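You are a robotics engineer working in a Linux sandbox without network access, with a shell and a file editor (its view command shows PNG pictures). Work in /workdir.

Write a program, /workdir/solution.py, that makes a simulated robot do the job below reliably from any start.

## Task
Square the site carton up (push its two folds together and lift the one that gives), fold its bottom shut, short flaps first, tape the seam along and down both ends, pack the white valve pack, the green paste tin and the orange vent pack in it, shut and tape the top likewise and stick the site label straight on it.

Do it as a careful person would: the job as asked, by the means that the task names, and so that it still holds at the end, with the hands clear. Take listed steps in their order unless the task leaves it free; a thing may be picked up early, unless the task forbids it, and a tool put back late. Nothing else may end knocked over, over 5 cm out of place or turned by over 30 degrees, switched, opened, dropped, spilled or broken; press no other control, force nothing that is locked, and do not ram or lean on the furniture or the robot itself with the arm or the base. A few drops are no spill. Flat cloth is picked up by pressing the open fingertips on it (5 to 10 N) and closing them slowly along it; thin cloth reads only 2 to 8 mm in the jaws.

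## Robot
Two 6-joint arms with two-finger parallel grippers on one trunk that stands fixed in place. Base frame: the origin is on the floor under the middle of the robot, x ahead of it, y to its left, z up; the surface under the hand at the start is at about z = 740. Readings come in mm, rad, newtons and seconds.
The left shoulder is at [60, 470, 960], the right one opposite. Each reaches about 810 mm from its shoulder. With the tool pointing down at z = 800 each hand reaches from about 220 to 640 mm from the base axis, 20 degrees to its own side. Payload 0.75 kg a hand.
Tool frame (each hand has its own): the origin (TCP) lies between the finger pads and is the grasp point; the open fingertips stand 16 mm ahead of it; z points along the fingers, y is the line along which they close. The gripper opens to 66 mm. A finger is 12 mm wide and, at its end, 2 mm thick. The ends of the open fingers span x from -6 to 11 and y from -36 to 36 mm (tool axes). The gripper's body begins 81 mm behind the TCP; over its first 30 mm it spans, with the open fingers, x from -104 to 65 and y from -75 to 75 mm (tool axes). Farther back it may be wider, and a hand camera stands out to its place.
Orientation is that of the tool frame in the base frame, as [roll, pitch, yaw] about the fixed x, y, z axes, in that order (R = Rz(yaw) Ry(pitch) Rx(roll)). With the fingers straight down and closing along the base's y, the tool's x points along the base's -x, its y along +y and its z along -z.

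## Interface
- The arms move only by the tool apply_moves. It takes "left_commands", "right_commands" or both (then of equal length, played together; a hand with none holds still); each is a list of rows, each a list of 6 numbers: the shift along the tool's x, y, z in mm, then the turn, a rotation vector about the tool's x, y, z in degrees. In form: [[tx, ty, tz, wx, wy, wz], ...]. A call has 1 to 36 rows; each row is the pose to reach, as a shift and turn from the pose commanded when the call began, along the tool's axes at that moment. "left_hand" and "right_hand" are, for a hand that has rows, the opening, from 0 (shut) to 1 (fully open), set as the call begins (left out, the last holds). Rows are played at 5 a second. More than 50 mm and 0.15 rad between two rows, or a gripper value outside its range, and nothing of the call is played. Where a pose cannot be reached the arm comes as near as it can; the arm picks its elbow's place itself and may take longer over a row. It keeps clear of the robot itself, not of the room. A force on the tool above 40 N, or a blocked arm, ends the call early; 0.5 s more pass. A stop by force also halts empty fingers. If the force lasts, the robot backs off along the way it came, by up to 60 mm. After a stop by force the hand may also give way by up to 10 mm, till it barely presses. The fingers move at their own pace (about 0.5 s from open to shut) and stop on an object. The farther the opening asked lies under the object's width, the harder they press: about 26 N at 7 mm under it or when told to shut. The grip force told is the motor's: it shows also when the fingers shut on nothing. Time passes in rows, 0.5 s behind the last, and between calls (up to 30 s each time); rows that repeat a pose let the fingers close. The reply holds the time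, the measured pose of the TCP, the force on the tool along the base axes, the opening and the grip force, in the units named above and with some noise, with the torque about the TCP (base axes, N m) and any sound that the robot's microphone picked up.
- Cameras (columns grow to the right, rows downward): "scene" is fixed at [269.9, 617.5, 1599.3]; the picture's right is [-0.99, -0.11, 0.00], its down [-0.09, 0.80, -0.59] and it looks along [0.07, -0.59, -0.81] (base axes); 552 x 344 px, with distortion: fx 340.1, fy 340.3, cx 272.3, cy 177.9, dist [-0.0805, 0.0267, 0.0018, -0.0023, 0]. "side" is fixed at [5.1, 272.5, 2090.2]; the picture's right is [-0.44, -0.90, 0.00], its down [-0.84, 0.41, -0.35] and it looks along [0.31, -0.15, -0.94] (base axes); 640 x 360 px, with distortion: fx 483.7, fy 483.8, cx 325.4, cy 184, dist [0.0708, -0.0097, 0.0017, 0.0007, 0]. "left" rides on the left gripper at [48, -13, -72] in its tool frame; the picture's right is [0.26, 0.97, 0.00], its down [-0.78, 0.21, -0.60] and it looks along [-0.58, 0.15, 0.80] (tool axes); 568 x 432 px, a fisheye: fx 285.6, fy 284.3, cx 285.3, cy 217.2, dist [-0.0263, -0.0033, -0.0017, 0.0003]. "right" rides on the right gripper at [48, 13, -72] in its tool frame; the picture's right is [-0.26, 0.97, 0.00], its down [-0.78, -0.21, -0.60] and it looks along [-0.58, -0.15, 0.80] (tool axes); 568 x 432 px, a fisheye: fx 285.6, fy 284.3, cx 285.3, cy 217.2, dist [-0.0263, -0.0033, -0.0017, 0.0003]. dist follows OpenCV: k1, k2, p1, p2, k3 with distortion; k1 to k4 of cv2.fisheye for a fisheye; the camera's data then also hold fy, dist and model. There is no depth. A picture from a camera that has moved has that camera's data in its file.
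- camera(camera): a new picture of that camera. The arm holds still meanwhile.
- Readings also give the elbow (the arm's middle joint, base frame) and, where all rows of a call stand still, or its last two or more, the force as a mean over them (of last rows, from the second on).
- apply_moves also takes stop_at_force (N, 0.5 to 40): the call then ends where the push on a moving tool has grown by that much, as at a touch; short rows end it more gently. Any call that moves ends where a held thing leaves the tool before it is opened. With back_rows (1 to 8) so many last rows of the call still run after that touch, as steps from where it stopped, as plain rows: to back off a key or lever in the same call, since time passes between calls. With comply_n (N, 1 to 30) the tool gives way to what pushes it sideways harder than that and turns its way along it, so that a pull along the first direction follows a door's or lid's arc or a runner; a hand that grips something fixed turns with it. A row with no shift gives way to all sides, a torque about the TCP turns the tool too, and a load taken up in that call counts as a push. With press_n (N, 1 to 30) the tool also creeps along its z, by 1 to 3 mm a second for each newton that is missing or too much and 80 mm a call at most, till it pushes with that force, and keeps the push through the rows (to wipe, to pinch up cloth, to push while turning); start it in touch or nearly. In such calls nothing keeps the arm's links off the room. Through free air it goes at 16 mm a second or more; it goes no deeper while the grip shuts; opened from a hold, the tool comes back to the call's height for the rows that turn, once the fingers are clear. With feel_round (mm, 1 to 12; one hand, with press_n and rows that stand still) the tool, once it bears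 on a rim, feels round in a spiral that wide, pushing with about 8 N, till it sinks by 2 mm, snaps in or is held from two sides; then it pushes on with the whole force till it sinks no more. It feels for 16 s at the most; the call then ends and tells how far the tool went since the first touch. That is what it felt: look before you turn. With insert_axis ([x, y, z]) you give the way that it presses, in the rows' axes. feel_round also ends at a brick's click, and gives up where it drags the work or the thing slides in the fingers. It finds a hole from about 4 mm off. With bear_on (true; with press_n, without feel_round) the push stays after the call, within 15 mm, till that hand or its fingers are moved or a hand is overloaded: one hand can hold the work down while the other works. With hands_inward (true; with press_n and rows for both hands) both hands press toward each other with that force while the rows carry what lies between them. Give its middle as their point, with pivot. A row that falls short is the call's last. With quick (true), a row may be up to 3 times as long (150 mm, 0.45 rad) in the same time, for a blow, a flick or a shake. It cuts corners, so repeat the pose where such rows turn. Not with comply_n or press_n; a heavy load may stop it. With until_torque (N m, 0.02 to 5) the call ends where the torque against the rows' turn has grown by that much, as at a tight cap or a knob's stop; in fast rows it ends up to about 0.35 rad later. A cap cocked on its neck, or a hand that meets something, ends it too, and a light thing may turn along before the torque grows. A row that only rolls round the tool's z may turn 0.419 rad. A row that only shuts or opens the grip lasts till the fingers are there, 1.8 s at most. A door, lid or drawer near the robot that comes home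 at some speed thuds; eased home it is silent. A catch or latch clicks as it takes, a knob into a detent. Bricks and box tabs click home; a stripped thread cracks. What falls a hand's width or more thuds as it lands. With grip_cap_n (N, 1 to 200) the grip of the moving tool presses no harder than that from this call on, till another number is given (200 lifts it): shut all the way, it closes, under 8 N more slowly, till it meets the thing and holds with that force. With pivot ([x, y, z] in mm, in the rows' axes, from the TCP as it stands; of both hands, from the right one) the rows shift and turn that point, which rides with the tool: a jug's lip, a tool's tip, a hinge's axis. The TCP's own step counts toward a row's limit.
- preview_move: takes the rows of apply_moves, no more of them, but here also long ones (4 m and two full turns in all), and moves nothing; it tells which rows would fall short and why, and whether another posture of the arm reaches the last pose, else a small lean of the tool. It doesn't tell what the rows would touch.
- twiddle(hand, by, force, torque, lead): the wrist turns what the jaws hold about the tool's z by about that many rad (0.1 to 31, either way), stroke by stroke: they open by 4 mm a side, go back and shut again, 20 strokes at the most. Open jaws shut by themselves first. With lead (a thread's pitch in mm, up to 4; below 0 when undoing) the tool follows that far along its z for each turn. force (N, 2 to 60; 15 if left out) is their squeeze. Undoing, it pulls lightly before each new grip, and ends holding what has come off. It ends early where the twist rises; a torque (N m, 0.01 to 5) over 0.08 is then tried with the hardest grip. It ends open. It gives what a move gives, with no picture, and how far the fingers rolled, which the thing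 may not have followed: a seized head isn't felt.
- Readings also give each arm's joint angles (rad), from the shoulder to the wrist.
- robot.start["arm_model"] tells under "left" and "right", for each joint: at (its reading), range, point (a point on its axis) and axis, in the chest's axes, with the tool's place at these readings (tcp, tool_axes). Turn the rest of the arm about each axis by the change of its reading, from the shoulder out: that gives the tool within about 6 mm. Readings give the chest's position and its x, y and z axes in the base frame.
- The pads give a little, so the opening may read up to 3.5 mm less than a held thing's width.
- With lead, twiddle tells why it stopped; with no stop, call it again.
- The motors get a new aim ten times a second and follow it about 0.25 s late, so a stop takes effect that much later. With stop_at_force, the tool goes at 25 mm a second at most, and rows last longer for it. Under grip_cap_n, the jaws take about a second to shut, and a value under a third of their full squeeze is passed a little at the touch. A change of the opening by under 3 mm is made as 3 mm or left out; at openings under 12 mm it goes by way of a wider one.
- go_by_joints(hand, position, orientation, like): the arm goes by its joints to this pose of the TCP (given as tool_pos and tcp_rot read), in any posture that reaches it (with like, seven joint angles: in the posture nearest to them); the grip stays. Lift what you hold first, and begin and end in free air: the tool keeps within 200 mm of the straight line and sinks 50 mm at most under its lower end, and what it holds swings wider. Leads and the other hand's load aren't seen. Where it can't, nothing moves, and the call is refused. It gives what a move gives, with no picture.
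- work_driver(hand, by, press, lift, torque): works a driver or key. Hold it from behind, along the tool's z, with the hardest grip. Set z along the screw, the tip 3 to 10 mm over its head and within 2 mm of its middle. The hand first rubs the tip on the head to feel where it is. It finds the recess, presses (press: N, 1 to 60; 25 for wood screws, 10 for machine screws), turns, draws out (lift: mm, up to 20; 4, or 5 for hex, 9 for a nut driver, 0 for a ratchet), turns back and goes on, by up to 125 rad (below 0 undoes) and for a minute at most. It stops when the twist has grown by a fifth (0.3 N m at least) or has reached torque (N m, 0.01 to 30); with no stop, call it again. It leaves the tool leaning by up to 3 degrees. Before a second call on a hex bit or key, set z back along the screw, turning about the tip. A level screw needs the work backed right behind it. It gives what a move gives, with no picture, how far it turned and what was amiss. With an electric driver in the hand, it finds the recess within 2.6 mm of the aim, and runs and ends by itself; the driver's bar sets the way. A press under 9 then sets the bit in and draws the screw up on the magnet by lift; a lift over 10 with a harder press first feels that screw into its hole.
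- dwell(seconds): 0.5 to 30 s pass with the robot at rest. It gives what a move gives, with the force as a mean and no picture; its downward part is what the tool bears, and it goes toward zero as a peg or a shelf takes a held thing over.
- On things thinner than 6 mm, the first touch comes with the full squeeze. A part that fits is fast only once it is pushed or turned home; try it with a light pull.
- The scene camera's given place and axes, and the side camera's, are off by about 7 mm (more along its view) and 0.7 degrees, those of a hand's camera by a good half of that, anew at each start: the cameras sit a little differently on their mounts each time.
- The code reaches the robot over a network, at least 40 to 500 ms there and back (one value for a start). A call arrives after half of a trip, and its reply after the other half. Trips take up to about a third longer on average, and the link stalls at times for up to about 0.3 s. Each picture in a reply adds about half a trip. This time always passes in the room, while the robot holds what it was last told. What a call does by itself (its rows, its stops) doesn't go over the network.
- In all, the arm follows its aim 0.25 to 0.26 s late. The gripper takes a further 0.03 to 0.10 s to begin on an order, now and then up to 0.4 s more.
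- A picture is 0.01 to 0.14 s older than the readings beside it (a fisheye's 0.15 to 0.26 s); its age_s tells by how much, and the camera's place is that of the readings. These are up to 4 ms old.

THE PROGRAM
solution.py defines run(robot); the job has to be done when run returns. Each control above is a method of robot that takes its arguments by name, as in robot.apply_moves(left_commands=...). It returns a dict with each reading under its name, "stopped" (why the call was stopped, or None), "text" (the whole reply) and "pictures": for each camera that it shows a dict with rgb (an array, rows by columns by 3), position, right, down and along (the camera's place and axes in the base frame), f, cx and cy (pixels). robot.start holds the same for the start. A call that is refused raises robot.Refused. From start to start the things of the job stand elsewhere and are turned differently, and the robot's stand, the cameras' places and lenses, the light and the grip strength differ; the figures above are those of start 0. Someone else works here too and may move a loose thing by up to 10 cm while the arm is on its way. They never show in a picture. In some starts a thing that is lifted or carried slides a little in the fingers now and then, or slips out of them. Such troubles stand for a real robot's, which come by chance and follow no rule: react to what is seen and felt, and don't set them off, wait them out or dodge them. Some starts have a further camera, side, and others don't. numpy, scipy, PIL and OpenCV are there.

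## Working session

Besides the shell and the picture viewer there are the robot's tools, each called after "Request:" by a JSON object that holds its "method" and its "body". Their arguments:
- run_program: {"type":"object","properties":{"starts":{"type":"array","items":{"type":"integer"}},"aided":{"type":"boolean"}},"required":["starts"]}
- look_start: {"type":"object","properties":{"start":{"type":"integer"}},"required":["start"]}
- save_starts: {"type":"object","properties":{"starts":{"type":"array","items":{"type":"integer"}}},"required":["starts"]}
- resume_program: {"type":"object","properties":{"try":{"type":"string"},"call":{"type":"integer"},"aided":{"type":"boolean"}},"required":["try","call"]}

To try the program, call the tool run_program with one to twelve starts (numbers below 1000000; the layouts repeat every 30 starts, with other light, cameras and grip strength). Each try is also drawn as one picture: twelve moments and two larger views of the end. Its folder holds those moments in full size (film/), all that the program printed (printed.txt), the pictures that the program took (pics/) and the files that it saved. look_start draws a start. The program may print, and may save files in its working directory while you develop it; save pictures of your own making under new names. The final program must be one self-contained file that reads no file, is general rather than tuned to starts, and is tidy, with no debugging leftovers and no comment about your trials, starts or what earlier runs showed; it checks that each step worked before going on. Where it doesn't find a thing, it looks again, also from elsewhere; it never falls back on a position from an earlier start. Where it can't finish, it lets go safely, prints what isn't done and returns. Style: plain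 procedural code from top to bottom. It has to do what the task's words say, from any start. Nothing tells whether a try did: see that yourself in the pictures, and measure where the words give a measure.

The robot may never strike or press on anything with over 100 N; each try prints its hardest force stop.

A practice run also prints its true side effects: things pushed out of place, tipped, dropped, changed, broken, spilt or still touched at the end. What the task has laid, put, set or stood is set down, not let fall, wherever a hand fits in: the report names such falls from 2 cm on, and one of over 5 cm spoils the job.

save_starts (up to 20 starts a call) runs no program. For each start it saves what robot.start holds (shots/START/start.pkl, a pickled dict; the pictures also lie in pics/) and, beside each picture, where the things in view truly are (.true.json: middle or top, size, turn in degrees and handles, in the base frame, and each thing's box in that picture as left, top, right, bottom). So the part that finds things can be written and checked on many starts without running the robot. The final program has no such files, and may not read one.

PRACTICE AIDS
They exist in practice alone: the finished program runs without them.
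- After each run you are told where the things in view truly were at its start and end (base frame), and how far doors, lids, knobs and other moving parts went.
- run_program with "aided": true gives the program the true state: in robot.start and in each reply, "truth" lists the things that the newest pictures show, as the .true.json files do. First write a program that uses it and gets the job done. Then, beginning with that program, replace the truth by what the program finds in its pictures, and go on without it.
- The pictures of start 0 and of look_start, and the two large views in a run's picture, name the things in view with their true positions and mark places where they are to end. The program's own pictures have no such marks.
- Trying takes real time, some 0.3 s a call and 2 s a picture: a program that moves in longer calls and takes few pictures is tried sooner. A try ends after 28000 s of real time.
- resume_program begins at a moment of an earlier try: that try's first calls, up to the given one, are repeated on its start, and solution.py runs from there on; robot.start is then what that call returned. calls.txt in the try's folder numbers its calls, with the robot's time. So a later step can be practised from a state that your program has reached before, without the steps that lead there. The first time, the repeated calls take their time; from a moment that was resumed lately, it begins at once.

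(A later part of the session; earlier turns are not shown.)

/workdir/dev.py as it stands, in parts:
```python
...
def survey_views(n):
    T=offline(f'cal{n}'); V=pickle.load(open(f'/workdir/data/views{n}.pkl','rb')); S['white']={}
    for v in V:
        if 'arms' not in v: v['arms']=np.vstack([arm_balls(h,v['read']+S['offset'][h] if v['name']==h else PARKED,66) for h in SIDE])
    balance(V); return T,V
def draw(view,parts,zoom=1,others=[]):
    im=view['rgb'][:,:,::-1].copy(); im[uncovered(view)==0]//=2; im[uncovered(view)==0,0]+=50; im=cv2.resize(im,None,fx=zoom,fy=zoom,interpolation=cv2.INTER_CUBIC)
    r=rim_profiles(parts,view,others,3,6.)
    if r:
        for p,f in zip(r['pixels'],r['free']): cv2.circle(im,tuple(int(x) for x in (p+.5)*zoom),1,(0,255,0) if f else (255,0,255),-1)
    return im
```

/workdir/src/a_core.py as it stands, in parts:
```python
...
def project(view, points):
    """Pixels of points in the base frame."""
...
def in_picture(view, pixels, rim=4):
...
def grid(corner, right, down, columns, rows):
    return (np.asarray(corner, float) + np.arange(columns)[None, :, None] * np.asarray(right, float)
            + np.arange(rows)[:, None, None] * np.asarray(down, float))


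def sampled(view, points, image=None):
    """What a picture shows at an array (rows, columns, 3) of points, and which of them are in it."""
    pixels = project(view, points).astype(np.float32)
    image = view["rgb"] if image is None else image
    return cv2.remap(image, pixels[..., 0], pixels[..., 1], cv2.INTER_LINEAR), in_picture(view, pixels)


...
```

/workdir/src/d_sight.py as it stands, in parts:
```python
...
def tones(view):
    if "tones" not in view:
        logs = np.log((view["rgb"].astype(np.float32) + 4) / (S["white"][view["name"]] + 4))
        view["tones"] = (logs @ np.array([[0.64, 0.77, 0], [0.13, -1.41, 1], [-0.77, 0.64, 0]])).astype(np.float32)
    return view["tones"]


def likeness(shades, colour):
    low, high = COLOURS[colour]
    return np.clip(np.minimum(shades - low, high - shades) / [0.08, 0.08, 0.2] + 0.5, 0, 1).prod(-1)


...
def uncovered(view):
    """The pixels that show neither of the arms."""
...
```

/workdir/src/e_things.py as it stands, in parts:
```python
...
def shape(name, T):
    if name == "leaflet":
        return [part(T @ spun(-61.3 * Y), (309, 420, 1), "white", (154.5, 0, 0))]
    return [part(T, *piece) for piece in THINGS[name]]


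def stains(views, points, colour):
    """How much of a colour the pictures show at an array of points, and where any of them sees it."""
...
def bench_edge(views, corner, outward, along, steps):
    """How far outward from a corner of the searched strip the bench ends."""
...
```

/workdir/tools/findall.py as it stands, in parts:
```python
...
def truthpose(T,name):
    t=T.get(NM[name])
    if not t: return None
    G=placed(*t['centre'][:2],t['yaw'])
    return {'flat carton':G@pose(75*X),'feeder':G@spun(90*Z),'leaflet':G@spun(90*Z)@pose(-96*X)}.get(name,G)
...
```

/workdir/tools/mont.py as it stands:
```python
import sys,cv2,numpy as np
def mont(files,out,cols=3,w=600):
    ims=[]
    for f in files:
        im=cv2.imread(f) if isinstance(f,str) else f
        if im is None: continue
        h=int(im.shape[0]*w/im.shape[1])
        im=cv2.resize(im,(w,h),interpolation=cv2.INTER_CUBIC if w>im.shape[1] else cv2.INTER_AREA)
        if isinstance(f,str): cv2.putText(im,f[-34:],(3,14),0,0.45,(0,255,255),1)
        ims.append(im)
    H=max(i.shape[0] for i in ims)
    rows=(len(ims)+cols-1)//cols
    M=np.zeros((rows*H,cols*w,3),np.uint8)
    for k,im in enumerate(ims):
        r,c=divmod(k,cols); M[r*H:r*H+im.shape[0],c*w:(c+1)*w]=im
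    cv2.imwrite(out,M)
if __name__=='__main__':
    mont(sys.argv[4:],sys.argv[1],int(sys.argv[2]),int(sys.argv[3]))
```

```bash
cd /workdir && cat src/e_things.py dev.py tools/findall.py
```

```text
# ---------------------------------------------------------------- finding the things

# Each thing's parts (size, colour, middle, corners), in a frame that lies on the bench under it.
THINGS = {
    "flat carton": [((372, 254, 9), "card", (0, 0, 4.5), 4)],
    "feeder": [((114, 76, 1), "white", (0, 0, 75.2), 4), ((110, 120, 74), "slate", (32, 0, 37), 4)],
    "tape gun": [((133, 21, 30), "blue", (-87, -18, 29), 4), ((74, 74, 1), "blue", (34, 8, 53.5), 20),
                 ((110, 110, 48), "tape", (34, 8, 29), 24), ((25, 25, 50), "dark", (141, -50, 29), 12)],
    "leaflet": [((50, 420, 1), "white", (25, 0, 0), 4)],
    "valve pack": [((95, 48, 38), "pale", (0, 0, 19), 4)],
    "paste tin": [((53, 53, 36), "green", (0, 0, 18), 16)],
    "vent pack": [((60, 42, 32), "orange", (0, 0, 16), 4)],
}
GOODS = ("valve pack", "paste tin", "vent pack")


def shape(name, T):
    if name == "leaflet":
        return [part(T @ spun(-61.3 * Y), (309, 420, 1), "white", (154.5, 0, 0))]
    return [part(T, *piece) for piece in THINGS[name]]


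def stains(views, points, colour):
    """How much of a colour the pictures show at an array of points, and where any of them sees it."""
    total = weight = np.zeros(points.shape[:2])
    for view in views:
        both, inside = sampled(view, points, np.dstack([tones(view), uncovered(view)]))
        way = points - view["place"][:3, 3]
        share = inside * (both[..., 3] > 0.9) * (view["f"] * way[..., 2] / (way ** 2).sum(2)) ** 2
        total, weight = total + share * likeness(both[..., :3], colour), weight + share
    return (total / (weight + 1e-9)).astype(np.float32), weight > 0


def spot(pieces, views, middle, span, yaws, allowed=None):
    """The likeliest places (x, y, yaw) for a thing, by the colours of its parts' tops."""
    corner, count = np.asarray(middle[:2]) - span, (np.full(2, 2) * span / 4).astype(int)
    rim = int(max(np.hypot(*size[:2]) / 2 + np.hypot(*centre[:2]) for size, _, centre, _ in pieces) / 4) + 5
    scores = np.zeros((len(yaws), count[1], count[0]))
    for size, colour, centre, corners in pieces:
        top = BENCH + centre[2] + size[2] / 2
        found = stains(views, grid([*(corner - 4 * rim), top], 4 * X, 4 * Y, *(count + 2 * rim)), colour)[0]
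        for score, yaw in zip(scores, yaws):
            T, ring, _, _ = part(placed(0, 0, yaw), size, colour, centre, corners)
            inside = np.zeros((2 * rim + 1, 2 * rim + 1), np.float32)
            cv2.fillConvexPoly(inside, (4 * at(T, np.c_[ring, 0 * ring[:, 0]])[:, :2] + 16 * rim).astype(np.int32), 1, shift=4)
            around = cv2.dilate(inside, np.ones((9, 9))) - inside
            score += cv2.matchTemplate(found, inside / inside.sum() - around / around.sum(), cv2.TM_CCORR)
    points = grid([*corner, BENCH], 4 * X, 4 * Y, *count)
    if allowed:
        scores *= allowed(points)
    best = []
    for _ in range(3):
        k, row, column = np.unravel_index(scores.argmax(), scores.shape)
        best.append((scores.max() / len(pieces), [*points[row, column, :2], yaws[k]]))
        scores *= np.linalg.norm(points - points[row, column], axis=2) > 30
    return best


def note(name, T):
    """Remember where a thing is, also as something to keep clear of."""
    S["at"][name] = T
    S["room"][name] = as_blocks(shape(name, T))
    if name == "tape gun":
        S["room"][name].append(block(T, [90, 56, 58], [108, -34, 29]))


def find(name, views, near=None):
    """Look for a thing in some pictures, near a place or all over the bench. True if it was found."""
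    def allowed(points):
        free = points[..., 0] > S["edge"] - 10
        for other_name, T in S["at"].items():
            if other_name != name and other_name in THINGS and other_name != "leaflet":
                for size, _, centre, _ in THINGS[other_name]:
                    free &= (np.abs(at(inv(T), points) - centre)[..., :2] > np.array(size[:2]) / 2).any(2)
        return free & (points[..., 1] < S["left edge"])

    middle, span = ((570, -100), np.array([380, 700])) if near is None else (near[:3, 3], np.full(2, 150))
    yaws = {"paste tin": [0], "flat carton": range(-180, 0, 4), "leaflet": range(-40, 41, 4), "feeder": range(-72, 73, 6),
            "tape gun": range(-180, 180, 6)}.get(name, range(-90, 90, 10))
    tries = []
    for score, guess in spot(THINGS[name], views, middle, span, list(yaws), allowed):
        close = [view for view in views if in_picture(view, project(view, [*guess[:2], BENCH + 30]), -60)]
        close.sort(key=lambda view: np.linalg.norm(view["place"][:3, 3] - [*guess[:2], BENCH]))
        numbers, share, _ = fit(lambda p: shape(name, placed(*p)), guess, [20, 20, 0.01 if name == "paste tin" else 10],
                                close[:6], [name], 30 if name == "leaflet" else 14)
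        tries.append((score + share, score, share, numbers))
    _, score, share, numbers = max(tries, key=lambda t: t[0])
    S["quality"] = (score, share, sorted(t[0] for t in tries)[-2])
    if score < 0.15 or share < 0.25:
        return False
    note(name, placed(*numbers))
    return True


def bench_edge(views, corner, outward, along, steps):
    """How far outward from a corner of the searched strip the bench ends."""
    points = grid([*corner, BENCH], 4 * outward, 8 * along, steps, 60)
    shades = []
    for view in views:
        both, inside = sampled(view, points, np.dstack([tones(view), uncovered(view)]))
        shades.append(np.ma.masked_array(both[..., :3], np.repeat(~(inside & (both[..., 3] > 0.9))[..., None], 3, 2)))
    profile = np.ma.median(np.ma.concatenate(shades), 0).filled(0)
    warm = np.linalg.norm(profile * [4, 4, 0.6], axis=1)
    return 4 * (np.argmax(np.cumsum(0.3 - np.minimum(warm, 0.6))) + 0.5)


def aim_fixed(view):
    """Correct the place of a fixed camera on the things that the hand cameras have found."""
    eye, names = view["place"][:3, 3], [name for name in THINGS if name in S["at"]]

    def motion(p):
        return shifted(turned(np.eye(4), eye, p[3:]), p[:3])

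    def scene(p):
        return [piece for name in names for piece in shape(name, motion(p) @ S["at"][name])]

    numbers, share, _ = fit(scene, np.zeros(6), [8, 8, 8, 0.7, 0.7, 0.7], [view], names, 40, 8)
    if share > 0.3:
        S["fixed"][view["name"]] = view["place"] = inv(motion(numbers)) @ view["place"]
    return numbers, share
"""development harness: loads src/*.py into one namespace, logs calls, saves checkpoints for resume"""
import glob, pickle, os, json, sys, time
for _f in sorted(glob.glob('/workdir/src/*.py')):
    exec(compile(open(_f).read(), _f, 'exec'), globals())
np.set_printoptions(precision=1, suppress=True, linewidth=200)
class Counted:
    def __init__(s, robot, n=0): s.r = robot; s.n = n; s.start = robot.start; s.Refused = robot.Refused; s.truth = {}; s.note(robot.start); s.log=[]
    def note(s, r):
        for t in r.get('truth') or []: s.truth[t['name']] = dict(t, call=s.n)
    def __getattr__(s, k):
        f = getattr(s.r, k)
        def g(**kw):
            s.n += 1; r = f(**kw); s.note(r); s.fresh = r.get('truth')
            if r.get('stopped'): print('  [call', s.n, 'stopped:', r['stopped'][:100], ']')
            extra = [l for l in r.get('text', '').split('\n') if l and not l.startswith(('clock', 'left_', 'right_', 'chest', 'taken', 'left joints', 'right joints','stop'))]
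            if extra: print('  [call', s.n, extra, ']')
            return r
        return g
def checkpoint(name, **more):
    r = S['robot']; d = {k: v for k, v in S.items() if k != 'robot'}; d.update(more)
    tr = os.path.basename(os.getcwd())
    pickle.dump((d, r.n, r.truth, tr), open(f'/workdir/state/{name}.pkl', 'wb'))
    print('CHECKPOINT', name, 'try', tr, 'call', r.n)
def restore(robot, name):
    d, n, truth, tr = pickle.load(open(f'/workdir/state/{name}.pkl', 'rb'))
    S.update(shoulder=dict(SHOULDER),white={},room={},held={h:None for h in SIDE},point={h:16*Z for h in SIDE},push={h:np.zeros(3) for h in SIDE}); S.update(d); S['robot'] = Counted(robot, n); S['robot'].truth = {**truth, **S['robot'].truth}
def offline(name):
    d, n, truth, tr = pickle.load(open(f'/workdir/state/{name}.pkl', 'rb')); S.update(shoulder=dict(SHOULDER),white={},room={},held={h:None for h in SIDE},point={h:16*Z for h in SIDE}); S.update(d); return truth
def startno(): return int(os.getcwd().split('start')[-1].split('_')[0])
SHOTS = []
def snap(name, label=''):
    v = look(name); im = v['rgb'][:, :, ::-1].copy()
    if name in SIDE: im = cv2.rotate(im, cv2.ROTATE_180)
    cv2.putText(im, f"{S['robot'].n} {label}", (3, 14), 0, 0.5, (0, 255, 255), 1); SHOTS.append(im); return v
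def sheet(cols=3, w=480, out='/workdir/view/a.png'):
    sys.path.insert(0, '/workdir/tools'); from mont import mont
    if SHOTS: mont(SHOTS, out, cols, w)
def tru(name): return S['robot'].truth[name]
def carton_truth():
    s = ''
    for t in S['robot'].fresh or []:
        n = t['name']
        if n == 'site carton': s += f" C{t['centre']} y{t['yaw']} t{t['tilt']}"
        elif n.startswith('site carton') and 'now' in t: s += ' ' + ''.join(w[0] if w != 'back' else 'k' for w in n.split()[2:4]) + f"={t['now']:.0f}"
    return s
def show(h, label=''):
    print(label, h[0].upper(), tool(h)[:3, 3], 'F', force(h), 'w', opening(h), 'lag', (tool(h)[:3, 3] - forward(h, S['aim'][h])[:3, 3]))
def look_from(hand, target, way, dist, up=None):
    """tool pose whose camera looks at target along way"""
    best=None
    for roll in range(0,360,15):
        R=axes(way,x=turn(unit(way)*roll)@np.cross(way,[0.3,0.1,1.0]))
        T=pose(np.array(target)-unit(way)*dist,R)@inv(S['mount'][hand]); q=inverse(hand,T)
        if leeway(q)>5:
            sc=T[2,3]+0.5*at(T,[0,0,-200])[2]-20*abs(q-S['aim'][hand]).max()
            if best is None or sc>best[0]: best=(sc,q)
def gunpose():
    t=tru('blue tape gun'); return placed(*t['centre'][:2],t['yaw'],t['centre'][2])
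def gun_true(cam='right'):
    """full pose of the gun from the truth (centre, handle, yaw, tilt), started from the expected one"""
    S['robot'].camera(camera=cam); t=tru('blue tape gun')
    if t['call']!=S['robot'].n: S['robot'].camera(camera='scene'); t=tru('blue tape gun')
    R0=(tool('right')@inv(S['grasp']))[:3,:3]; c=np.array(t['centre']); h=np.array(t['handles'][0])-c
    def res(w):
        R=turn(w)@R0
        return np.r_[(R@[-93,-18,0]-h)/0.5,(np.degrees(np.arccos(np.clip(R[2,2],-1,1)))-t['tilt'])/0.4,wrap(yaw_of(R)-t['yaw'])*np.hypot(*R[:2,0])/0.4,w/50]
    return pose(c,turn(least_squares(res,np.zeros(3)).x)@R0)
def slip(label=''):
    G=gun_true(); E=tool('right')@inv(S['grasp']); D=inv(E)@G
    print(label,'slip: at grip',at(D,S['grasp'][:3,3])-S['grasp'][:3,3],'rot(gun axes)',angles(D[:3,:3]),'roller',at(G,[141,-50,0]),'w',opening('right'),'F',force('right'),'ff',S['reply']['right_finger_force']); return G
def grasp(s,sign=1,x=-62,z=-2):
    return pose([x,-18,z],axes([sind(s),0,-cosd(s)],x=sign*np.array([cosd(s),0,sind(s)])))
def gun_at(pt,fwd,p):
    xg=fwd*cosd(p)-Z*sind(p); yg=fwd*sind(p)+Z*cosd(p); R=np.column_stack([xg,yg,np.cross(xg,yg)])
    return pose(pt-R@[141,-50,0],R)

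def true_room(truth,edge=265):
    furnish(edge)
    for n,k in (('white valve pack','valve'),('green paste tin','tin'),('orange vent pack','vent'),('label feeder','feeder'),('site label','label'),('blue tape gun','gun')):
        t=truth[n]; S['room'][k]=[block(placed(*t['centre'][:2],t['yaw'],t['centre'][2]),t['size'])]
    S['room']['leaflet']=[block(placed(720,-150,-90,872),[420,193,265])]
def carton_pose():
    """K from the truth: x along length, z toward the BOTTOM flaps; flap angles in hinge() order"""
    T=S['robot'].truth; n=S['robot'].n; pts=[]; loc=[]
    for side,w in ((0,'right'),(1,'back'),(2,'left'),(3,'front')):
        for end,e in ((1,'bottom'),(-1,'top')):
            t=T.get(f'site carton {w} {e} flap')
            if t and t['call']>=n-3:
                H=hinge(np.eye(4),side,end); pts+=[t['pivot'],t['centre']]; loc+=[H[:3,3],at(flap(np.eye(4),side,t['now'],end),[0,0,38])]
    pts,loc=np.array(pts,float),np.array(loc)
    R=Rotation.align_vectors(pts-pts.mean(0),loc-loc.mean(0))[0].as_matrix(); K=pose(pts.mean(0)-R@loc.mean(0),R)
    fl=lambda e:[T.get(f'site carton {w} {e} flap',{}).get('now',0) for w in ('right','back','left','front')]
    return K,fl('bottom'),fl('top'),np.abs(at(K,loc)-pts).max()
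def state(label='',cams=('side','scene')):
    for c in cams: S['robot'].camera(camera=c)
    K,b,t,e=carton_pose(); T=S['robot'].truth
    print(label,'K',K[:3,3],'yaw %.1f tilt %.1f'%(yaw_of(K),np.degrees(np.arccos(K[2,2]))),'bot',np.array(b),'top',np.array(t),'wall',max((T[k] for k in('site carton left wall','site carton right wall') if k in T),key=lambda t:t['call'])['now'],'err %.0f'%e,[t['name'] for t in S['robot'].fresh if 'tape' in t['name'] and 'gun' not in t['name']] or '')
    return K,b,t
def why(hand,poses,skip=(),width=None):
    out=[]
    for T in poses:
        q=inverse(hand,T)
        if q is None: out.append('far'); continue
        b=arm_balls(hand,q,width); d={n:distance(b,bl) for n,bl in S['room'].items() if n not in skip}
        j=np.argmin(np.minimum(q-LOW,HIGH-q)); d[f'ease(q{j+1},q3={np.degrees(q[2]):.0f},q5={np.degrees(q[4]):.0f})']=3*ease(q); n=min(d,key=d.get); out.append(f'{n}:{d[n]:.0f}')
    return ' '.join(out)
def off(name):
    import types
    d,n,truth,tr=pickle.load(open(f'/workdir/state/{name}.pkl','rb')); offline(name); S['robot']=types.SimpleNamespace(truth=truth,n=n); return truth

def survey_views(n):
    T=offline(f'cal{n}'); V=pickle.load(open(f'/workdir/data/views{n}.pkl','rb')); S['white']={}
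    for v in V:
        if 'arms' not in v: v['arms']=np.vstack([arm_balls(h,v['read']+S['offset'][h] if v['name']==h else PARKED,66) for h in SIDE])
    balance(V); return T,V
def draw(view,parts,zoom=1,others=[]):
    im=view['rgb'][:,:,::-1].copy(); im[uncovered(view)==0]//=2; im[uncovered(view)==0,0]+=50; im=cv2.resize(im,None,fx=zoom,fy=zoom,interpolation=cv2.INTER_CUBIC)
    r=rim_profiles(parts,view,others,3,6.)
    if r:
        for p,f in zip(r['pixels'],r['free']): cv2.circle(im,tuple(int(x) for x in (p+.5)*zoom),1,(0,255,0) if f else (255,0,255),-1)
    return im
import sys; sys.path.insert(0,'/workdir')
from dev import *
NM={'flat carton':'site carton','feeder':'site label','tape gun':'blue tape gun','leaflet':'carton leaflet','valve pack':'white valve pack','paste tin':'green paste tin','vent pack':'orange vent pack'}
def truthpose(T,name):
    t=T.get(NM[name])
    if not t: return None
    G=placed(*t['centre'][:2],t['yaw'])
    return {'flat carton':G@pose(75*X),'feeder':G@spun(90*Z),'leaflet':G@spun(90*Z)@pose(-96*X)}.get(name,G)
if __name__=='__main__':
  for n in map(int,sys.argv[1:]) if sys.argv[1:] else range(30):
    T,V=survey_views(n); H=[v for v in V if v['name'] in SIDE]; S['at']={}; S['room']={}; S['fixed']={}; t0=time.time()
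    S['edge']=440-bench_edge(H,(440,-450),-X,Y,75); S['left edge']=260+bench_edge(H,(S['edge']+20,260),Y,X,100); furnish(S['edge'])
    s=f"{n:2d} {S['edge']:.0f} {S['left edge']:.0f}"; E=[]; Q=[]
    for name in THINGS:
        ok=find(name,H); G=truthpose(T,name); Q.append(S['quality'])
        E.append(np.r_[(S['at'][name]-G)[:2,3],wrap(yaw_of(S['at'][name])-yaw_of(G),180)*(name!='paste tin')] if ok and G is not None else np.full(3,np.nan))
        if not ok: s+=' MISSING '+name
    E=np.array(E); c=np.nanmedian(E,0)
    s+=' common %4.1f %4.1f dev'%tuple(c[:2])+''.join(' %3.1f'%x for x in np.hypot(*(E-c)[:,:2].T))+' yaw %.1f'%np.nanmax(abs(E[:,2]))+' q '+' '.join('%.0f%.0f'%(min(9,q[0]*10),min(9,q[1]*10)) for q in Q)+' gap %.2f'%min(q[0]+q[1]-q[2] for q in Q[4:])
    for v in V[len(H):]:
        p,q=aim_fixed(v); s+=' %s %.2f'%(v['name'],q)
    print(s,'%.0fs'%(time.time()-t0),flush=True)
    pickle.dump({k:S[k] for k in('at','room','edge','left edge','fixed','white')},open(f'/workdir/data/found{n}.pkl','wb'))
```

```bash
cd /workdir && cat > /tmp/e.py <<'E'
import sys; sys.path.insert(0,'/workdir'); sys.path.insert(0,'/workdir/tools')
from dev import *
from mont import mont
ims=[]
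for n in (0,2,6,8,15,23):
    T,V=survey_views(n); H=[v for v in V if v['name'] in SIDE]
    pts=grid([520,650,BENCH],-3*Y,-3*X,460,130)
    st=[]
    for v in H:
        b,ins=sampled(v,pts,np.dstack([v['rgb'],uncovered(v)]).astype(np.float32))
        st.append(np.ma.masked_array(b[...,:3],np.repeat(~(ins&(b[...,3]>.9))[...,None],3,2)))
    m=np.ma.median(np.ma.stack(st),0).filled(0).astype(np.uint8)
    ims.append(m[:,:,::-1].copy())
mont(ims,'/workdir/view/a.png',2,560)
E
python /tmp/e.py; cat plan1.py plan2.py plan3.py plan6.py plan7.py plan8.py plan9.py plan10.py
```

```text
from dev import *
def plan_up(K,K1,hand='right'):
    H=hinge(K,1); res=[]
    way=[shifted(between(K,K1,t),[0,0,h]) for t,h in((0,0),(0,25),(.25,60),(.5,55),(.75,40),(1,15),(1,0))]
    for u in (-60,-30,0,30,60):
      for a in (-30,-20,-10,0,10,20):
        for sg in (1,-1):
          for pitch in (0,20):
            def at_depth(dp,tl):
                R=turn(tl*X)@axes([sind(a),0,-cosd(a)],y=sg*Y)
                return H@tip_at([u-(88-dp)*np.tan(np.radians(a)),0,FLAP-dp],R)
            entry=[at_depth(dp,tl*pitch) for dp,tl in((-20,1),(20,.8),(50,.35),(88,0))]; P=entry[-1]
            carry=[W@inv(K)@P for W in way]+[backed(K1@inv(K)@P,105)]
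            m=min(margin(hand,entry+carry,skip=['carton'],width=36),10+margin(hand,entry,width=36)*3)
            res.append((m-abs(a)/3-abs(u)/10-pitch/5,u,a,sg,pitch,entry,carry))
    return max(res,key=lambda r:r[0])
if __name__=='__main__':
    true_room(off('ov4')); K,b,t,e=carton_pose(); S['room']['carton']=carton_blocks(K,b,t)
    for K1 in (placed(390,-150,-35,BENCH+STILTS),placed(390,-170,-35,BENCH+STILTS)):
        r=plan_up(K,K1); print(r[:5],why('right',r[5]+r[6],['carton'],36))
from dev import *
def finger_on(K,side,a,tilt,r,w,lean,sg,u=0):
    """tool pose whose outer finger's tip lies on the flap's outer face; tilt = lean of the hand's body inward"""
    H=hinge(K,side); R=turn(-tilt*X)@axes([sind(lean),0,-cosd(lean)],y=sg*Y)
    p=at(inv(H)@flap(K,side,a),[u,-BOARD/2,r])
    return H@tip_at(p+R[:,1]*sg*w/2,R)
def score(hand,K,side,steps,lean,sg,u,folds):
    m=999
    for a,tilt,r,w in steps:
        f=list(folds); f[side]=a; bl=carton_blocks(K,f); del bl[side*3+1]; S['room']['carton']=bl
        m=min(m,margin(hand,[finger_on(K,side,a,tilt,r,w,lean,sg,u)],width=w))
    return m
if __name__=='__main__':
    true_room(off('up4')); K,b,t,e=carton_pose()
    for side,folds in((2,[0,0,0,0]),(0,[0,0,90,0]),(0,[0,0,0,0]),(2,[90,0,0,0])):
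      for top in (45,55,65):
        steps=[(0,0,54,3.5),(top/2,top/2,54,3.5),(top,top,54,3.5),(top+5,top-20,54,20),(90,0,54,34),(135,0,46,34)]
        res=sorted(((round(score('right',K,side,steps,lean,sg,u,folds)),lean,sg,u) for lean in(-30,-15,0,15,30) for sg in(1,-1) for u in(-40,-20,0,20,40)),reverse=True)
        print(side,folds,top,res[:4])
from plan2 import *
def on_flap(K,side,a,kx,r,off=2):
    H=flap(K,side,a); u=kx*(H[:3,0]@K[:3,0]); return at(H,[u,-BOARD/2-off,r])
def Lway(K,A,kx,tl,ti,sg,off=2):
    return [tip_at(on_flap(K,1,a,kx,60,off),K[:3,:3]@turn(-ti*(1-a/90)*X)@axes([sind(tl),0,-cosd(tl)],y=sg*Y)) for a in A]
def Rway(K,A,kx,ti,sg,off=5):
    return [tip_at(on_flap(K,3,a,kx,np.interp(a,[0,90],[60,45]),off),K[:3,:3]@axes([0,sind(ti),-cosd(ti)],y=sg*X)) for a in A]
def Lhold(K,kx,tl,sg,ky=0,dz=0):
    return K@tip_at([kx,ky,HEIGHT/2+3+dz],axes([sind(tl),0,-cosd(tl)],y=sg*Y))
if __name__=='__main__':
    true_room(off('sh4')); K,b,t,e=carton_pose(); print(K[:3,3],yaw_of(K),b); A=[0,30,60,90]; del S['room']['carton']
    for kx in(-70,-50):
      for tl in (30,40,50):
        for sg in(1,-1):
            W=Lway(K,A,kx,tl,20,sg)+[Lhold(K,kx,tl,sg)]; m=margin('left',W,width=0)
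            best=[]
            for ti in(30,45):
              for s2 in(1,-1):
                V=Rway(K,A+[90],kx+15,ti,s2); m2=margin('right',V,width=44)
                ap=min(apart(arm_balls('left',inverse('left',a),w),arm_balls('right',inverse('right',c),44)) for a,c,w in zip(W,V,[0,0,0,0,36])) if min(m,m2)>-50 else -99
                best.append((round(min(m2,ap)),round(m2),ti,s2))
            print(kx,tl,sg,round(m),sorted(best,reverse=True)[:2])
from plan5 import *
def end_pinch(K,side,a,theta,sg,depth=30,r=55,back=0):
    """pinch on a long flap from beyond its -x end"""
    H=flap(K,side,a); s=np.sign(H[:3,0]@K[:3,0])
    return backed(H@tip_at([s*(-108+depth),0,r],axes([s*cosd(theta),0,-sind(theta)],y=sg*Y)),back)
def wedge(K,h,ky=-3,lean=3,sg=1):
    return K@tip_at([0,ky,47+h],axes([0,sind(lean),-cosd(lean)],x=-Y))
if __name__=='__main__':
    true_room(off('sh4')); K,b,t,e=carton_pose(); bl=carton_blocks(K,[90,0,90,0]); S['room']['carton']=[bl[4],bl[10]]
    for ky in(-3,5,12):
      for lean in(0,5,10): print(ky,lean,why('right',[wedge(K,h,ky,lean) for h in(40,0,-25)],width=66))
    for theta in(0,15,30):
        for sg in(1,-1):
            W=[end_pinch(K,1,0,theta,sg,back=50)]+[end_pinch(K,1,a,theta,sg) for a in(0,35,70)]
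            print(theta,sg,why('left',W,['carton'],30),[round(apart(arm_balls('left',inverse('left',w),4),arm_balls('right',inverse('right',wedge(K,-25)),66))) for w in W[1:3]],W[1][2,0].round(1))
from plan6 import *
GUN=np.vstack([lattice(np.linspace(-142,-30,7),[-18],[0],12),lattice([141],[-50],[-14,0,14],12.5),lattice([100,120],[-30],[-16,0,16],12),
   np.array([[31+40*cosd(a),7.5+40*sind(a),z,15] for a in range(0,360,30) for z in(-14,14)])])
def seam_pose(K,s,p,lift=0,ky=0):
    """gun pose with the roller at arc position s: 0 = far top edge, <0 down the far wall, >LENGTH down the near wall; edges have 20 mm of s each"""
    r=12.5+lift; h=HEIGHT/2; e=LENGTH/2
    if s<=-20: c=[e+r,h+s+20]
    elif s<0: c=[e+r*cosd((s+20)*4.5),h+r*sind((s+20)*4.5)]
    elif s<=LENGTH: c=[e-s,h+r]
    elif s<LENGTH+20: c=[-e-r*sind((s-LENGTH)*4.5),h+r*cosd((s-LENGTH)*4.5)]
    else: c=[-e-r,h-(s-LENGTH-20)]
    return gun_at(at(K,[c[0],ky,c[1]]),K[:3,0],p)
if __name__=='__main__':
    true_room(off('lg4')); K,b,t,e=carton_pose(); g=grasp(45,x=-58,z=-6); S['held']['right']=moved(inv(g),GUN); S['room']['carton']=carton_blocks(K,b,t)
    Lb=arm_balls('left',joints('left'))
    for s,p in((-75,88),(-75,80),(-75,70),(-75,60),(-20,80),(-20,60),(0,60),(0,45),(60,60),(60,45),(100,60),(120,60),(227,45),(247,45),(300,45),(300,65)):
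        T=seam_pose(K,s,p)@g; q=inverse('right',T)
        print(s,p,why('right',[T],['carton','gun'],22),'carton %.0f'%distance(moved(seam_pose(K,s,p),GUN[10:]),S['room']['carton']),'L %.0f'%apart(Lb,arm_balls('right',q,22)) if q is not None else '')
def flexed(K,s,p,F,g,lift=0,ky=0,dx=0):
    """tool pose for the roller at s bearing with force F (on the carton), allowing for the give of the jaws"""
    G=shifted(seam_pose(K,s,p,lift,ky),dx*K[:3,0]); T=G@g; r=at(G,[141,-50,0])
    M=np.cross(r-T[:3,3],F)@G[:3,2]/1000; a=np.sign(M)*np.interp(abs(M),[0,.54,.86,1.12,1.4],[0,.4,2,5,8])
    return turned(T,T[:3,3],a*G[:3,2])
from plan7 import *
from plan1 import plan_up
import itertools
def on_end(K,end,line,tilt,sg,lift=0):
    """open fingertips on an end wall; line = angle of the finger line from K_y; tilt = lean about that line"""
    d=sg*np.array([0,cosd(line),sind(line)]); u=np.array([0,sind(line),-cosd(line)])
    R=axes(-end*X*cosd(tilt)+u*sind(tilt),y=d)
    return K@tip_at([end*(LENGTH/2+lift+4*abs(sind(tilt))),0,0],R)
def lying(x,y,yaw): return placed(x,y,yaw,BENCH+WIDTH/2)@pose(0*Z,turn(-90*X))
def tip_way(K0,K1):
    return [shifted(between(K0,K1,t),h*Z) for t,h in((0,0),(0,25),(.25,55),(.5,50),(.75,45),(1,20),(1,0))]
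def plan_hand(hand,Ks,end):
    res=[]
    for line,tilt,sg in itertools.product((15,30,45,60),(30,40,48),(1,-1)):
        P=[on_end(K,end,line,tilt,sg) for K in Ks]
        P=[on_end(Ks[0],end,line,tilt,sg,30)]+P+[on_end(Ks[-1],end,line,tilt,sg,30)]
        res.append((min(margin(hand,P,['carton'],56),3*margin(hand,[shifted(P[1],-end*0*X)@pose(-25*Z)],[],56)),line,tilt,sg,P))
    return max(res,key=lambda r:r[0])
def on_edge(K,end,tilt,sg,w=44,lift=0,kz=0,skew=0):
    """open fingers astride an upright edge: end=1 far-front, -1 near-back; skew turns the tool toward the long wall's normal"""
    a=45+skew; n=end*np.array([-cosd(a),sind(a),0]); R=axes(n*cosd(tilt)-Z*sind(tilt),y=sg*np.cross(Z,n))
    mid=end*np.array([LENGTH/2-w*sind(a)/2,-WIDTH/2+w*cosd(a)/2,0])
    return K@tip_at(mid+kz*Z-n*(lift+4*abs(sind(tilt))),R)
DIAG=unit([LENGTH,-WIDTH,0])
def flip_way(K,way,dyaw=0,kz=-20,to=(0,0)):
    c=at(K,kz*Z); up=turned(shifted(K,(965-c[2])*Z),c,dyaw*Z); mid=at(up,kz*Z)
    rolls=[turned(up,mid,way*a*up[:3,:3]@DIAG) for a in(0,45,90,135,180)]
    K1=rolls[-1].copy(); K1[2,3]=BENCH+HEIGHT/2; K1[:2,3]+=to
    return [K,shifted(K,40*Z)]+rolls+[shifted(K1,45*Z),K1]
LEAN=np.array([1,1,.7,.35,0,-.35,-.7,-1,-1])
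def flip_hand(hand,Ks,kz=-20):
    end=SIDE[hand]; res=[]
    for tilt,sg,skew in itertools.product((20,35),(1,-1),(0,-12,12)):
        P=[on_edge(K,end,tilt*s,sg,44,5,kz,skew) for K,s in zip(Ks,LEAN)]
        P=[backed(P[0],50)]+P+[backed(P[-1],50)]
        res.append((margin(hand,P,['carton'],44)-abs(skew)/2,tilt,sg,skew,P))
    return max(res,key=lambda r:r[0])
def plan_shift(K,K1,hand='right'):
    res=[]; way=[shifted(between(K,K1,t),h*Z) for t,h in((0,0),(0,15),(.5,15),(1,15),(1,0))]
    for side,a,sg in itertools.product((1,3),(-15,0,15),(1,-1)):
        P=hinge(K,side)@tip_at([0,0,FLAP-(87 if a==0 else 82)],axes([sind(a),0,-cosd(a)],y=sg*Y))
        P=[backed(P,110)]+[W@inv(K)@P for W in way]; P+=[backed(P[-1],110)]
        res.append((margin(hand,P,['carton'],36)-abs(a),side,a,sg,P))
    return max(res,key=lambda r:r[0])
from plan8 import *
def in_box(K,kx,ky,z,lean):
    R=axes([0,sind(lean),-cosd(lean)],x=-Y)
    return placed(K[0,3],K[1,3],yaw_of(K),0)@pose([kx,ky,z],R)
if __name__=='__main__':
    T=off('fm4'); true_room(T); K=placed(407,-130,-40,BENCH+HEIGHT/2); bl=carton_blocks(K,[0,0,0,0],[90]*4); bl=[b for i,b in enumerate(bl) if i%3<2]
    for n in ('white valve pack','green paste tin','orange vent pack','site label','label feeder'): print(T[n])
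    for z in (772,780,790,810,830,850,870,900):
        out=[]
        for lean in (10,15,20,25,30,35,40):
            r=max((round(distance(moved(in_box(K,0,ky,z,lean),grip_balls(50)),bl)),ky) for ky in range(-40,60,3)); out.append(r)
        print(z,out)
GOODS={'valve':(95,48,38),'tin':(53,53,36),'vent':(60,42,32)}
NAMES={'valve':'white valve pack','tin':'green paste tin','vent':'orange vent pack'}
def tpose(n):
    t=tru(NAMES[n]); return placed(*t['centre'][:2],t['yaw'],t['centre'][2])
def pack_grip(n,az=0):
    l,w,h=GOODS[n]; off={'valve':17,'tin':-3,'vent':3}[n]
    return pose(0*Z,turn(az*Z))@tip_at([off+7,0,h/2-15],axes([sind(25),0,-cosd(25)],x=-X))

def stowed(K,n,x,y,dz,tilt=0):
    l,w,h=GOODS[n]; F=placed(K[0,3],K[1,3],yaw_of(K),0)
    return F@pose([x+99*sind(tilt),y,748+dz+w/2*abs(sind(tilt))+h/2*cosd(tilt)],turn(-tilt*Y)@turn(90*Z))
from dev import *
def label_grip(tilt,sg,depth=14):
    """in the label frame (x toward its far end, z up)"""
    return tip_at([-57+depth,0,0],axes([cosd(tilt),0,-sind(tilt)],y=sg*Z))
if __name__=='__main__':
    T=off('tt4'); true_room(T,240); K,b,t,e=carton_pose(); print(K[:3,3],yaw_of(K),b,t); S['room']['carton']=carton_blocks(K,b,t)
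    Lb=placed(530,150,0,815)
    for tilt in (5,15,25):
        for sg in(1,-1):
            g=label_grip(tilt,sg); W=K@pose([0,33,HEIGHT/2+4])@label_grip(25,sg)
            print(tilt,sg,why('left',[backed(Lb@g,40),Lb@g],['label'],20),'|',why('left',[W],[],0),np.degrees(inverse('left',Lb@g)).round())
```

View /workdir/view/a.png

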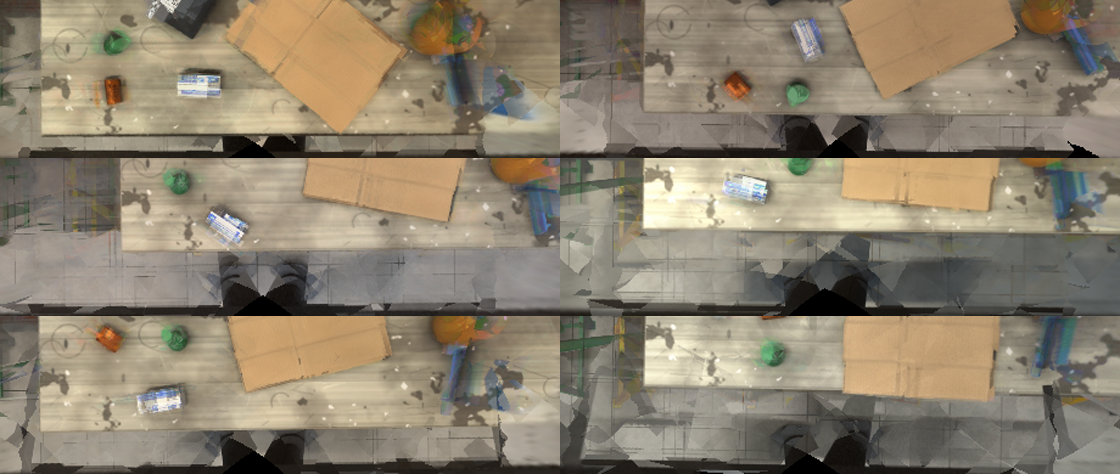

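```bash
cd /workdir && python - <<'E'
import re
s=open('src/e_things.py').read()
a=s.index('def bench_edge'); b=s.index('def aim_fixed')
s=s[:a]+'''def bench_edge(views, corner, outward, along, steps, length):
    """How far outward from a corner of the searched strip the bench ends: where it gets darker and colder."""
    points = grid([*corner, BENCH], 3 * outward, 8 * along, steps, length // 8)
    drops = []
    for view in views:
        both, inside = sampled(view, points, np.dstack([tones(view), uncovered(view)]))
        level, shown = both[..., :3] @ [3, 0, 1], inside & (both[..., 3] > 0.9) & (likeness(both[..., :3], "card") < 0.5)
        drops.append(np.ma.masked_array(np.clip(level[:, :-3] - level[:, 3:], -0.4, 0.4), ~(shown[:, :-3] & shown[:, 3:])))
    drops = np.ma.concatenate(drops)
    return 3 * (np.argmax(drops.sum(0).filled(0) / (drops.count(0) + 40)) + 1.5)


'''+s[b:]
open('src/e_things.py','w').write(s)
s=open('tools/findall.py').read()
s=s.replace("S['edge']=440-bench_edge(H,(440,-450),-X,Y,75); S['left edge']=260+bench_edge(H,(S['edge']+20,260),Y,X,100)","S['edge']=420-bench_edge(H,(420,-550),-X,Y,85,900); S['left edge']=280+bench_edge(H,(S['edge']+20,280),Y,X,130,400)")
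open('tools/findall.py','w').write(s)
E
(python tools/findall.py $(seq 0 14) > /tmp/f0 &  python tools/findall.py $(seq 15 29) > /tmp/f1; wait); cat /tmp/f0 /tmp/f1
```

```text
 0 194 548 common -6.5  1.6 dev 1.6 1.1 3.9 2.8 0.8 1.4 0.8 yaw 0.7 q 97 68 56 48 86 78 46 gap 0.45 scene 0.89 8s
 1 200 456 common  0.8  2.2 dev 2.6 2.3 8.4 7.1 1.8 2.0 0.8 yaw 1.0 q 97 68 67 58 96 89 47 gap 0.70 scene 0.77 6s
 2 238 446 common -1.9 -5.5 dev 2.6 1.9 4.1 4.8 0.2 2.1 2.1 yaw 1.4 q 97 69 67 49 79 88 47 gap 0.72 scene 0.94 7s
 3 244 602 common  1.4  0.3 dev 2.0 0.6 3.1 nan 0.4 1.1 13.4 yaw 89.7 q 97 59 56 59 89 89 34 gap 0.12 scene 0.87 side 0.84 10s
 4 238 494 common -2.4 -4.2 dev 1.8 1.5 3.8 2.4 3.0 2.9 11.9 yaw 89.6 q 97 69 56 59 59 89 43 gap 0.03 10s
 5 244 504 common  0.9  2.3 dev 2.6 0.4 6.9 2.3 0.3 1.4 0.6 yaw 2.6 q 97 59 68 38 68 78 47 gap 0.86 scene 0.95 side 0.94 10s
 6 292 356 common  1.2  5.5 dev 4.5 0.6 8.0 5.8 1.6 1.8 0.3 yaw 1.6 q 97 59 67 48 88 89 58 gap 0.58 scene 0.90 10s
 7 248 498 common  3.0 -1.4 dev 2.0 0.7 3.3 3.1 0.5 1.2 0.5 yaw 1.1 q 96 69 66 58 79 78 48 gap 0.80 scene 0.93 side 0.80 10s
 8 340 446 common  1.9 -5.0 dev 2.9 0.8 4.5 4.0 1.9 1.5 3.0 yaw 0.9 q 97 49 67 47 87 88 36 gap 0.55 scene 0.83 8s
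 9 296 350 common  2.7 -2.4 dev 3.5 1.5 2.7 2.9 0.1 1.1 0.1 yaw 1.0 q 97 59 67 48 79 78 58 gap 0.87 scene 0.95 side 0.92 9s
10 296 546 common  4.4 -4.7 dev 1.3 0.3 2.2 nan 1.3 1.3 26.8 yaw 0.8 q 97 69 67 59 78 77 43 gap 0.33 scene 0.80 side 0.82 8s
11 206 494 common  4.0 -4.4 dev 3.9 1.4 4.8 2.6 1.2 2.5 1.3 yaw 1.4 q 97 68 66 48 78 79 36 gap 0.35 scene 0.75 side 0.86 10s
12 290 452 common -3.8  0.8 dev 2.1 0.9 3.1 nan 0.3 0.6 0.5 yaw 0.3 q 97 69 67 49 68 89 48 gap 0.53 scene 0.79 side 0.88 10s
13 292 356 common -1.9  4.9 dev 3.0 1.3 6.0 5.5 0.3 1.7 0.7 yaw 0.8 q 97 57 68 48 79 78 58 gap 0.86 scene 0.91 4s
14 248 500 common  1.3  1.8 dev 3.7 0.1 7.4 5.1 0.8 2.6 1.5 yaw 0.8 q 97 69 57 59 79 88 58 gap 0.81 scene 0.92 side 0.94 4s
15 242 554 common -3.0  6.9 dev 6.2 2.1 10.5 8.2 2.1 0.0 13.8 yaw 87.6 q 96 59 57 59 88 79 44 gap 0.42 scene 0.87 side 0.87 8s
16 242 402 common -3.2 -0.1 dev 1.6 0.4 2.4 3.3 0.2 0.7 0.5 yaw 0.6 q 96 68 57 58 88 78 47 gap 0.70 scene 0.92 8s
17 296 456 common  0.5  4.2 dev 3.4 0.8 4.7 nan 0.3 1.5 0.3 yaw 0.7 q 97 59 67 47 68 79 59 gap 0.62 scene 0.75 side 0.89 6s
18 238 500 common -5.3  0.8 dev 1.0 0.3 2.3 nan 0.7 1.0 0.3 yaw 1.0 q 97 69 56 58 68 88 59 gap 0.58 scene 0.16 side 0.88 9s
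19 238 446 common -3.9 -3.0 dev 2.7 0.4 3.5 nan 0.1 0.8 2.4 yaw 1.2 q 97 69 67 48 69 88 48 gap 0.52 scene 0.90 side 0.79 7s
20 292 350 common  1.4 -0.9 dev 2.7 1.6 2.6 2.0 1.8 1.4 0.2 yaw 0.8 q 97 58 67 58 89 89 48 gap 0.57 scene 0.88 side 0.89 8s
21 290 350 common -2.1 -0.8 dev 2.7 1.5 1.5 2.0 0.7 1.4 0.3 yaw 1.2 q 97 58 67 58 87 88 48 gap 0.83 scene 0.84 11s
22 292 596 common -2.7 -0.2 dev 2.3 0.6 4.2 2.9 0.4 0.0 0.2 yaw 0.8 q 97 59 46 49 67 88 58 gap 0.54 scene 0.91 side 0.85 8s
23 344 440 common  0.1 -8.7 dev 5.5 1.4 8.8 9.7 4.1 3.0 11.4 yaw 88.4 q 97 59 68 38 87 89 54 gap 0.30 scene 0.84 side 0.78 9s
24 286 500 common -6.7  1.1 dev 5.0 0.7 4.4 4.0 0.5 1.7 0.1 yaw 0.6 q 98 69 67 48 78 78 58 gap 0.48 scene 0.94 side 0.85 5s
25 290 450 common -0.4 -2.1 dev 2.7 1.1 2.1 nan 1.1 0.2 0.5 yaw 1.1 q 97 59 67 47 78 78 47 gap 0.53 scene 0.92 side 0.91 6s
26 236 404 common -3.1  2.5 dev 1.5 1.7 6.1 5.8 2.0 1.4 1.0 yaw 0.7 q 96 58 56 48 58 88 48 gap 0.37 scene 0.78 side 0.90 9s
27 296 446 common  2.6 -1.5 dev 0.3 1.3 1.2 3.3 0.9 0.1 0.3 yaw 0.3 q 97 59 68 59 88 89 58 gap 0.68 scene 0.00 side 0.91 7s
28 244 498 common  1.0 -1.7 dev 3.1 0.3 2.5 3.8 0.4 0.3 0.3 yaw 0.7 q 98 59 67 59 88 79 47 gap 0.42 scene 0.85 side 0.85 10s
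29 206 498 common  6.3 -2.3 dev 3.2 0.4 4.2 1.8 0.9 1.8 3.1 yaw 1.1 q 97 58 55 48 58 77 58 gap 0.69 scene 0.94 side 0.90 7s
```

```bash
cd /workdir && cat > /tmp/e.py <<'E'
import sys; sys.path.insert(0,'/workdir'); sys.path.insert(0,'/workdir/tools')
from findall import *
from mont import mont
ims=[]
for n in (3,4,10,15,23):
    T,V=survey_views(n); H=[v for v in V if v['name'] in SIDE]; S.update(pickle.load(open(f'/workdir/data/found{n}.pkl','rb')))
    G=truthpose(T,'vent pack'); c=at(G,[0,0,16])
    close=[v for v in H if in_picture(v,project(v,c),20)]; close.sort(key=lambda v:np.linalg.norm(v['place'][:3,3]-c))
    for v in close[:3]:
        im=draw(v,shape('vent pack',S['at']['vent pack']),3); p=(project(v,c)*3).astype(int)
        im=cv2.copyMakeBorder(im,120,120,120,120,0); ims.append(im[p[1]:p[1]+240,p[0]:p[0]+240])
    lk=stains(H,grid([c[0]-60,c[1]-60,772],.5*X,.5*Y,240,240),'orange')[0]; ims.append(cv2.cvtColor((lk*255).astype(np.uint8),8))
    while len(ims)%4: ims.append(ims[-1])
mont(ims,'/workdir/view/a.png',8,140)
E
python /tmp/e.py
```

```text
(no output)
```

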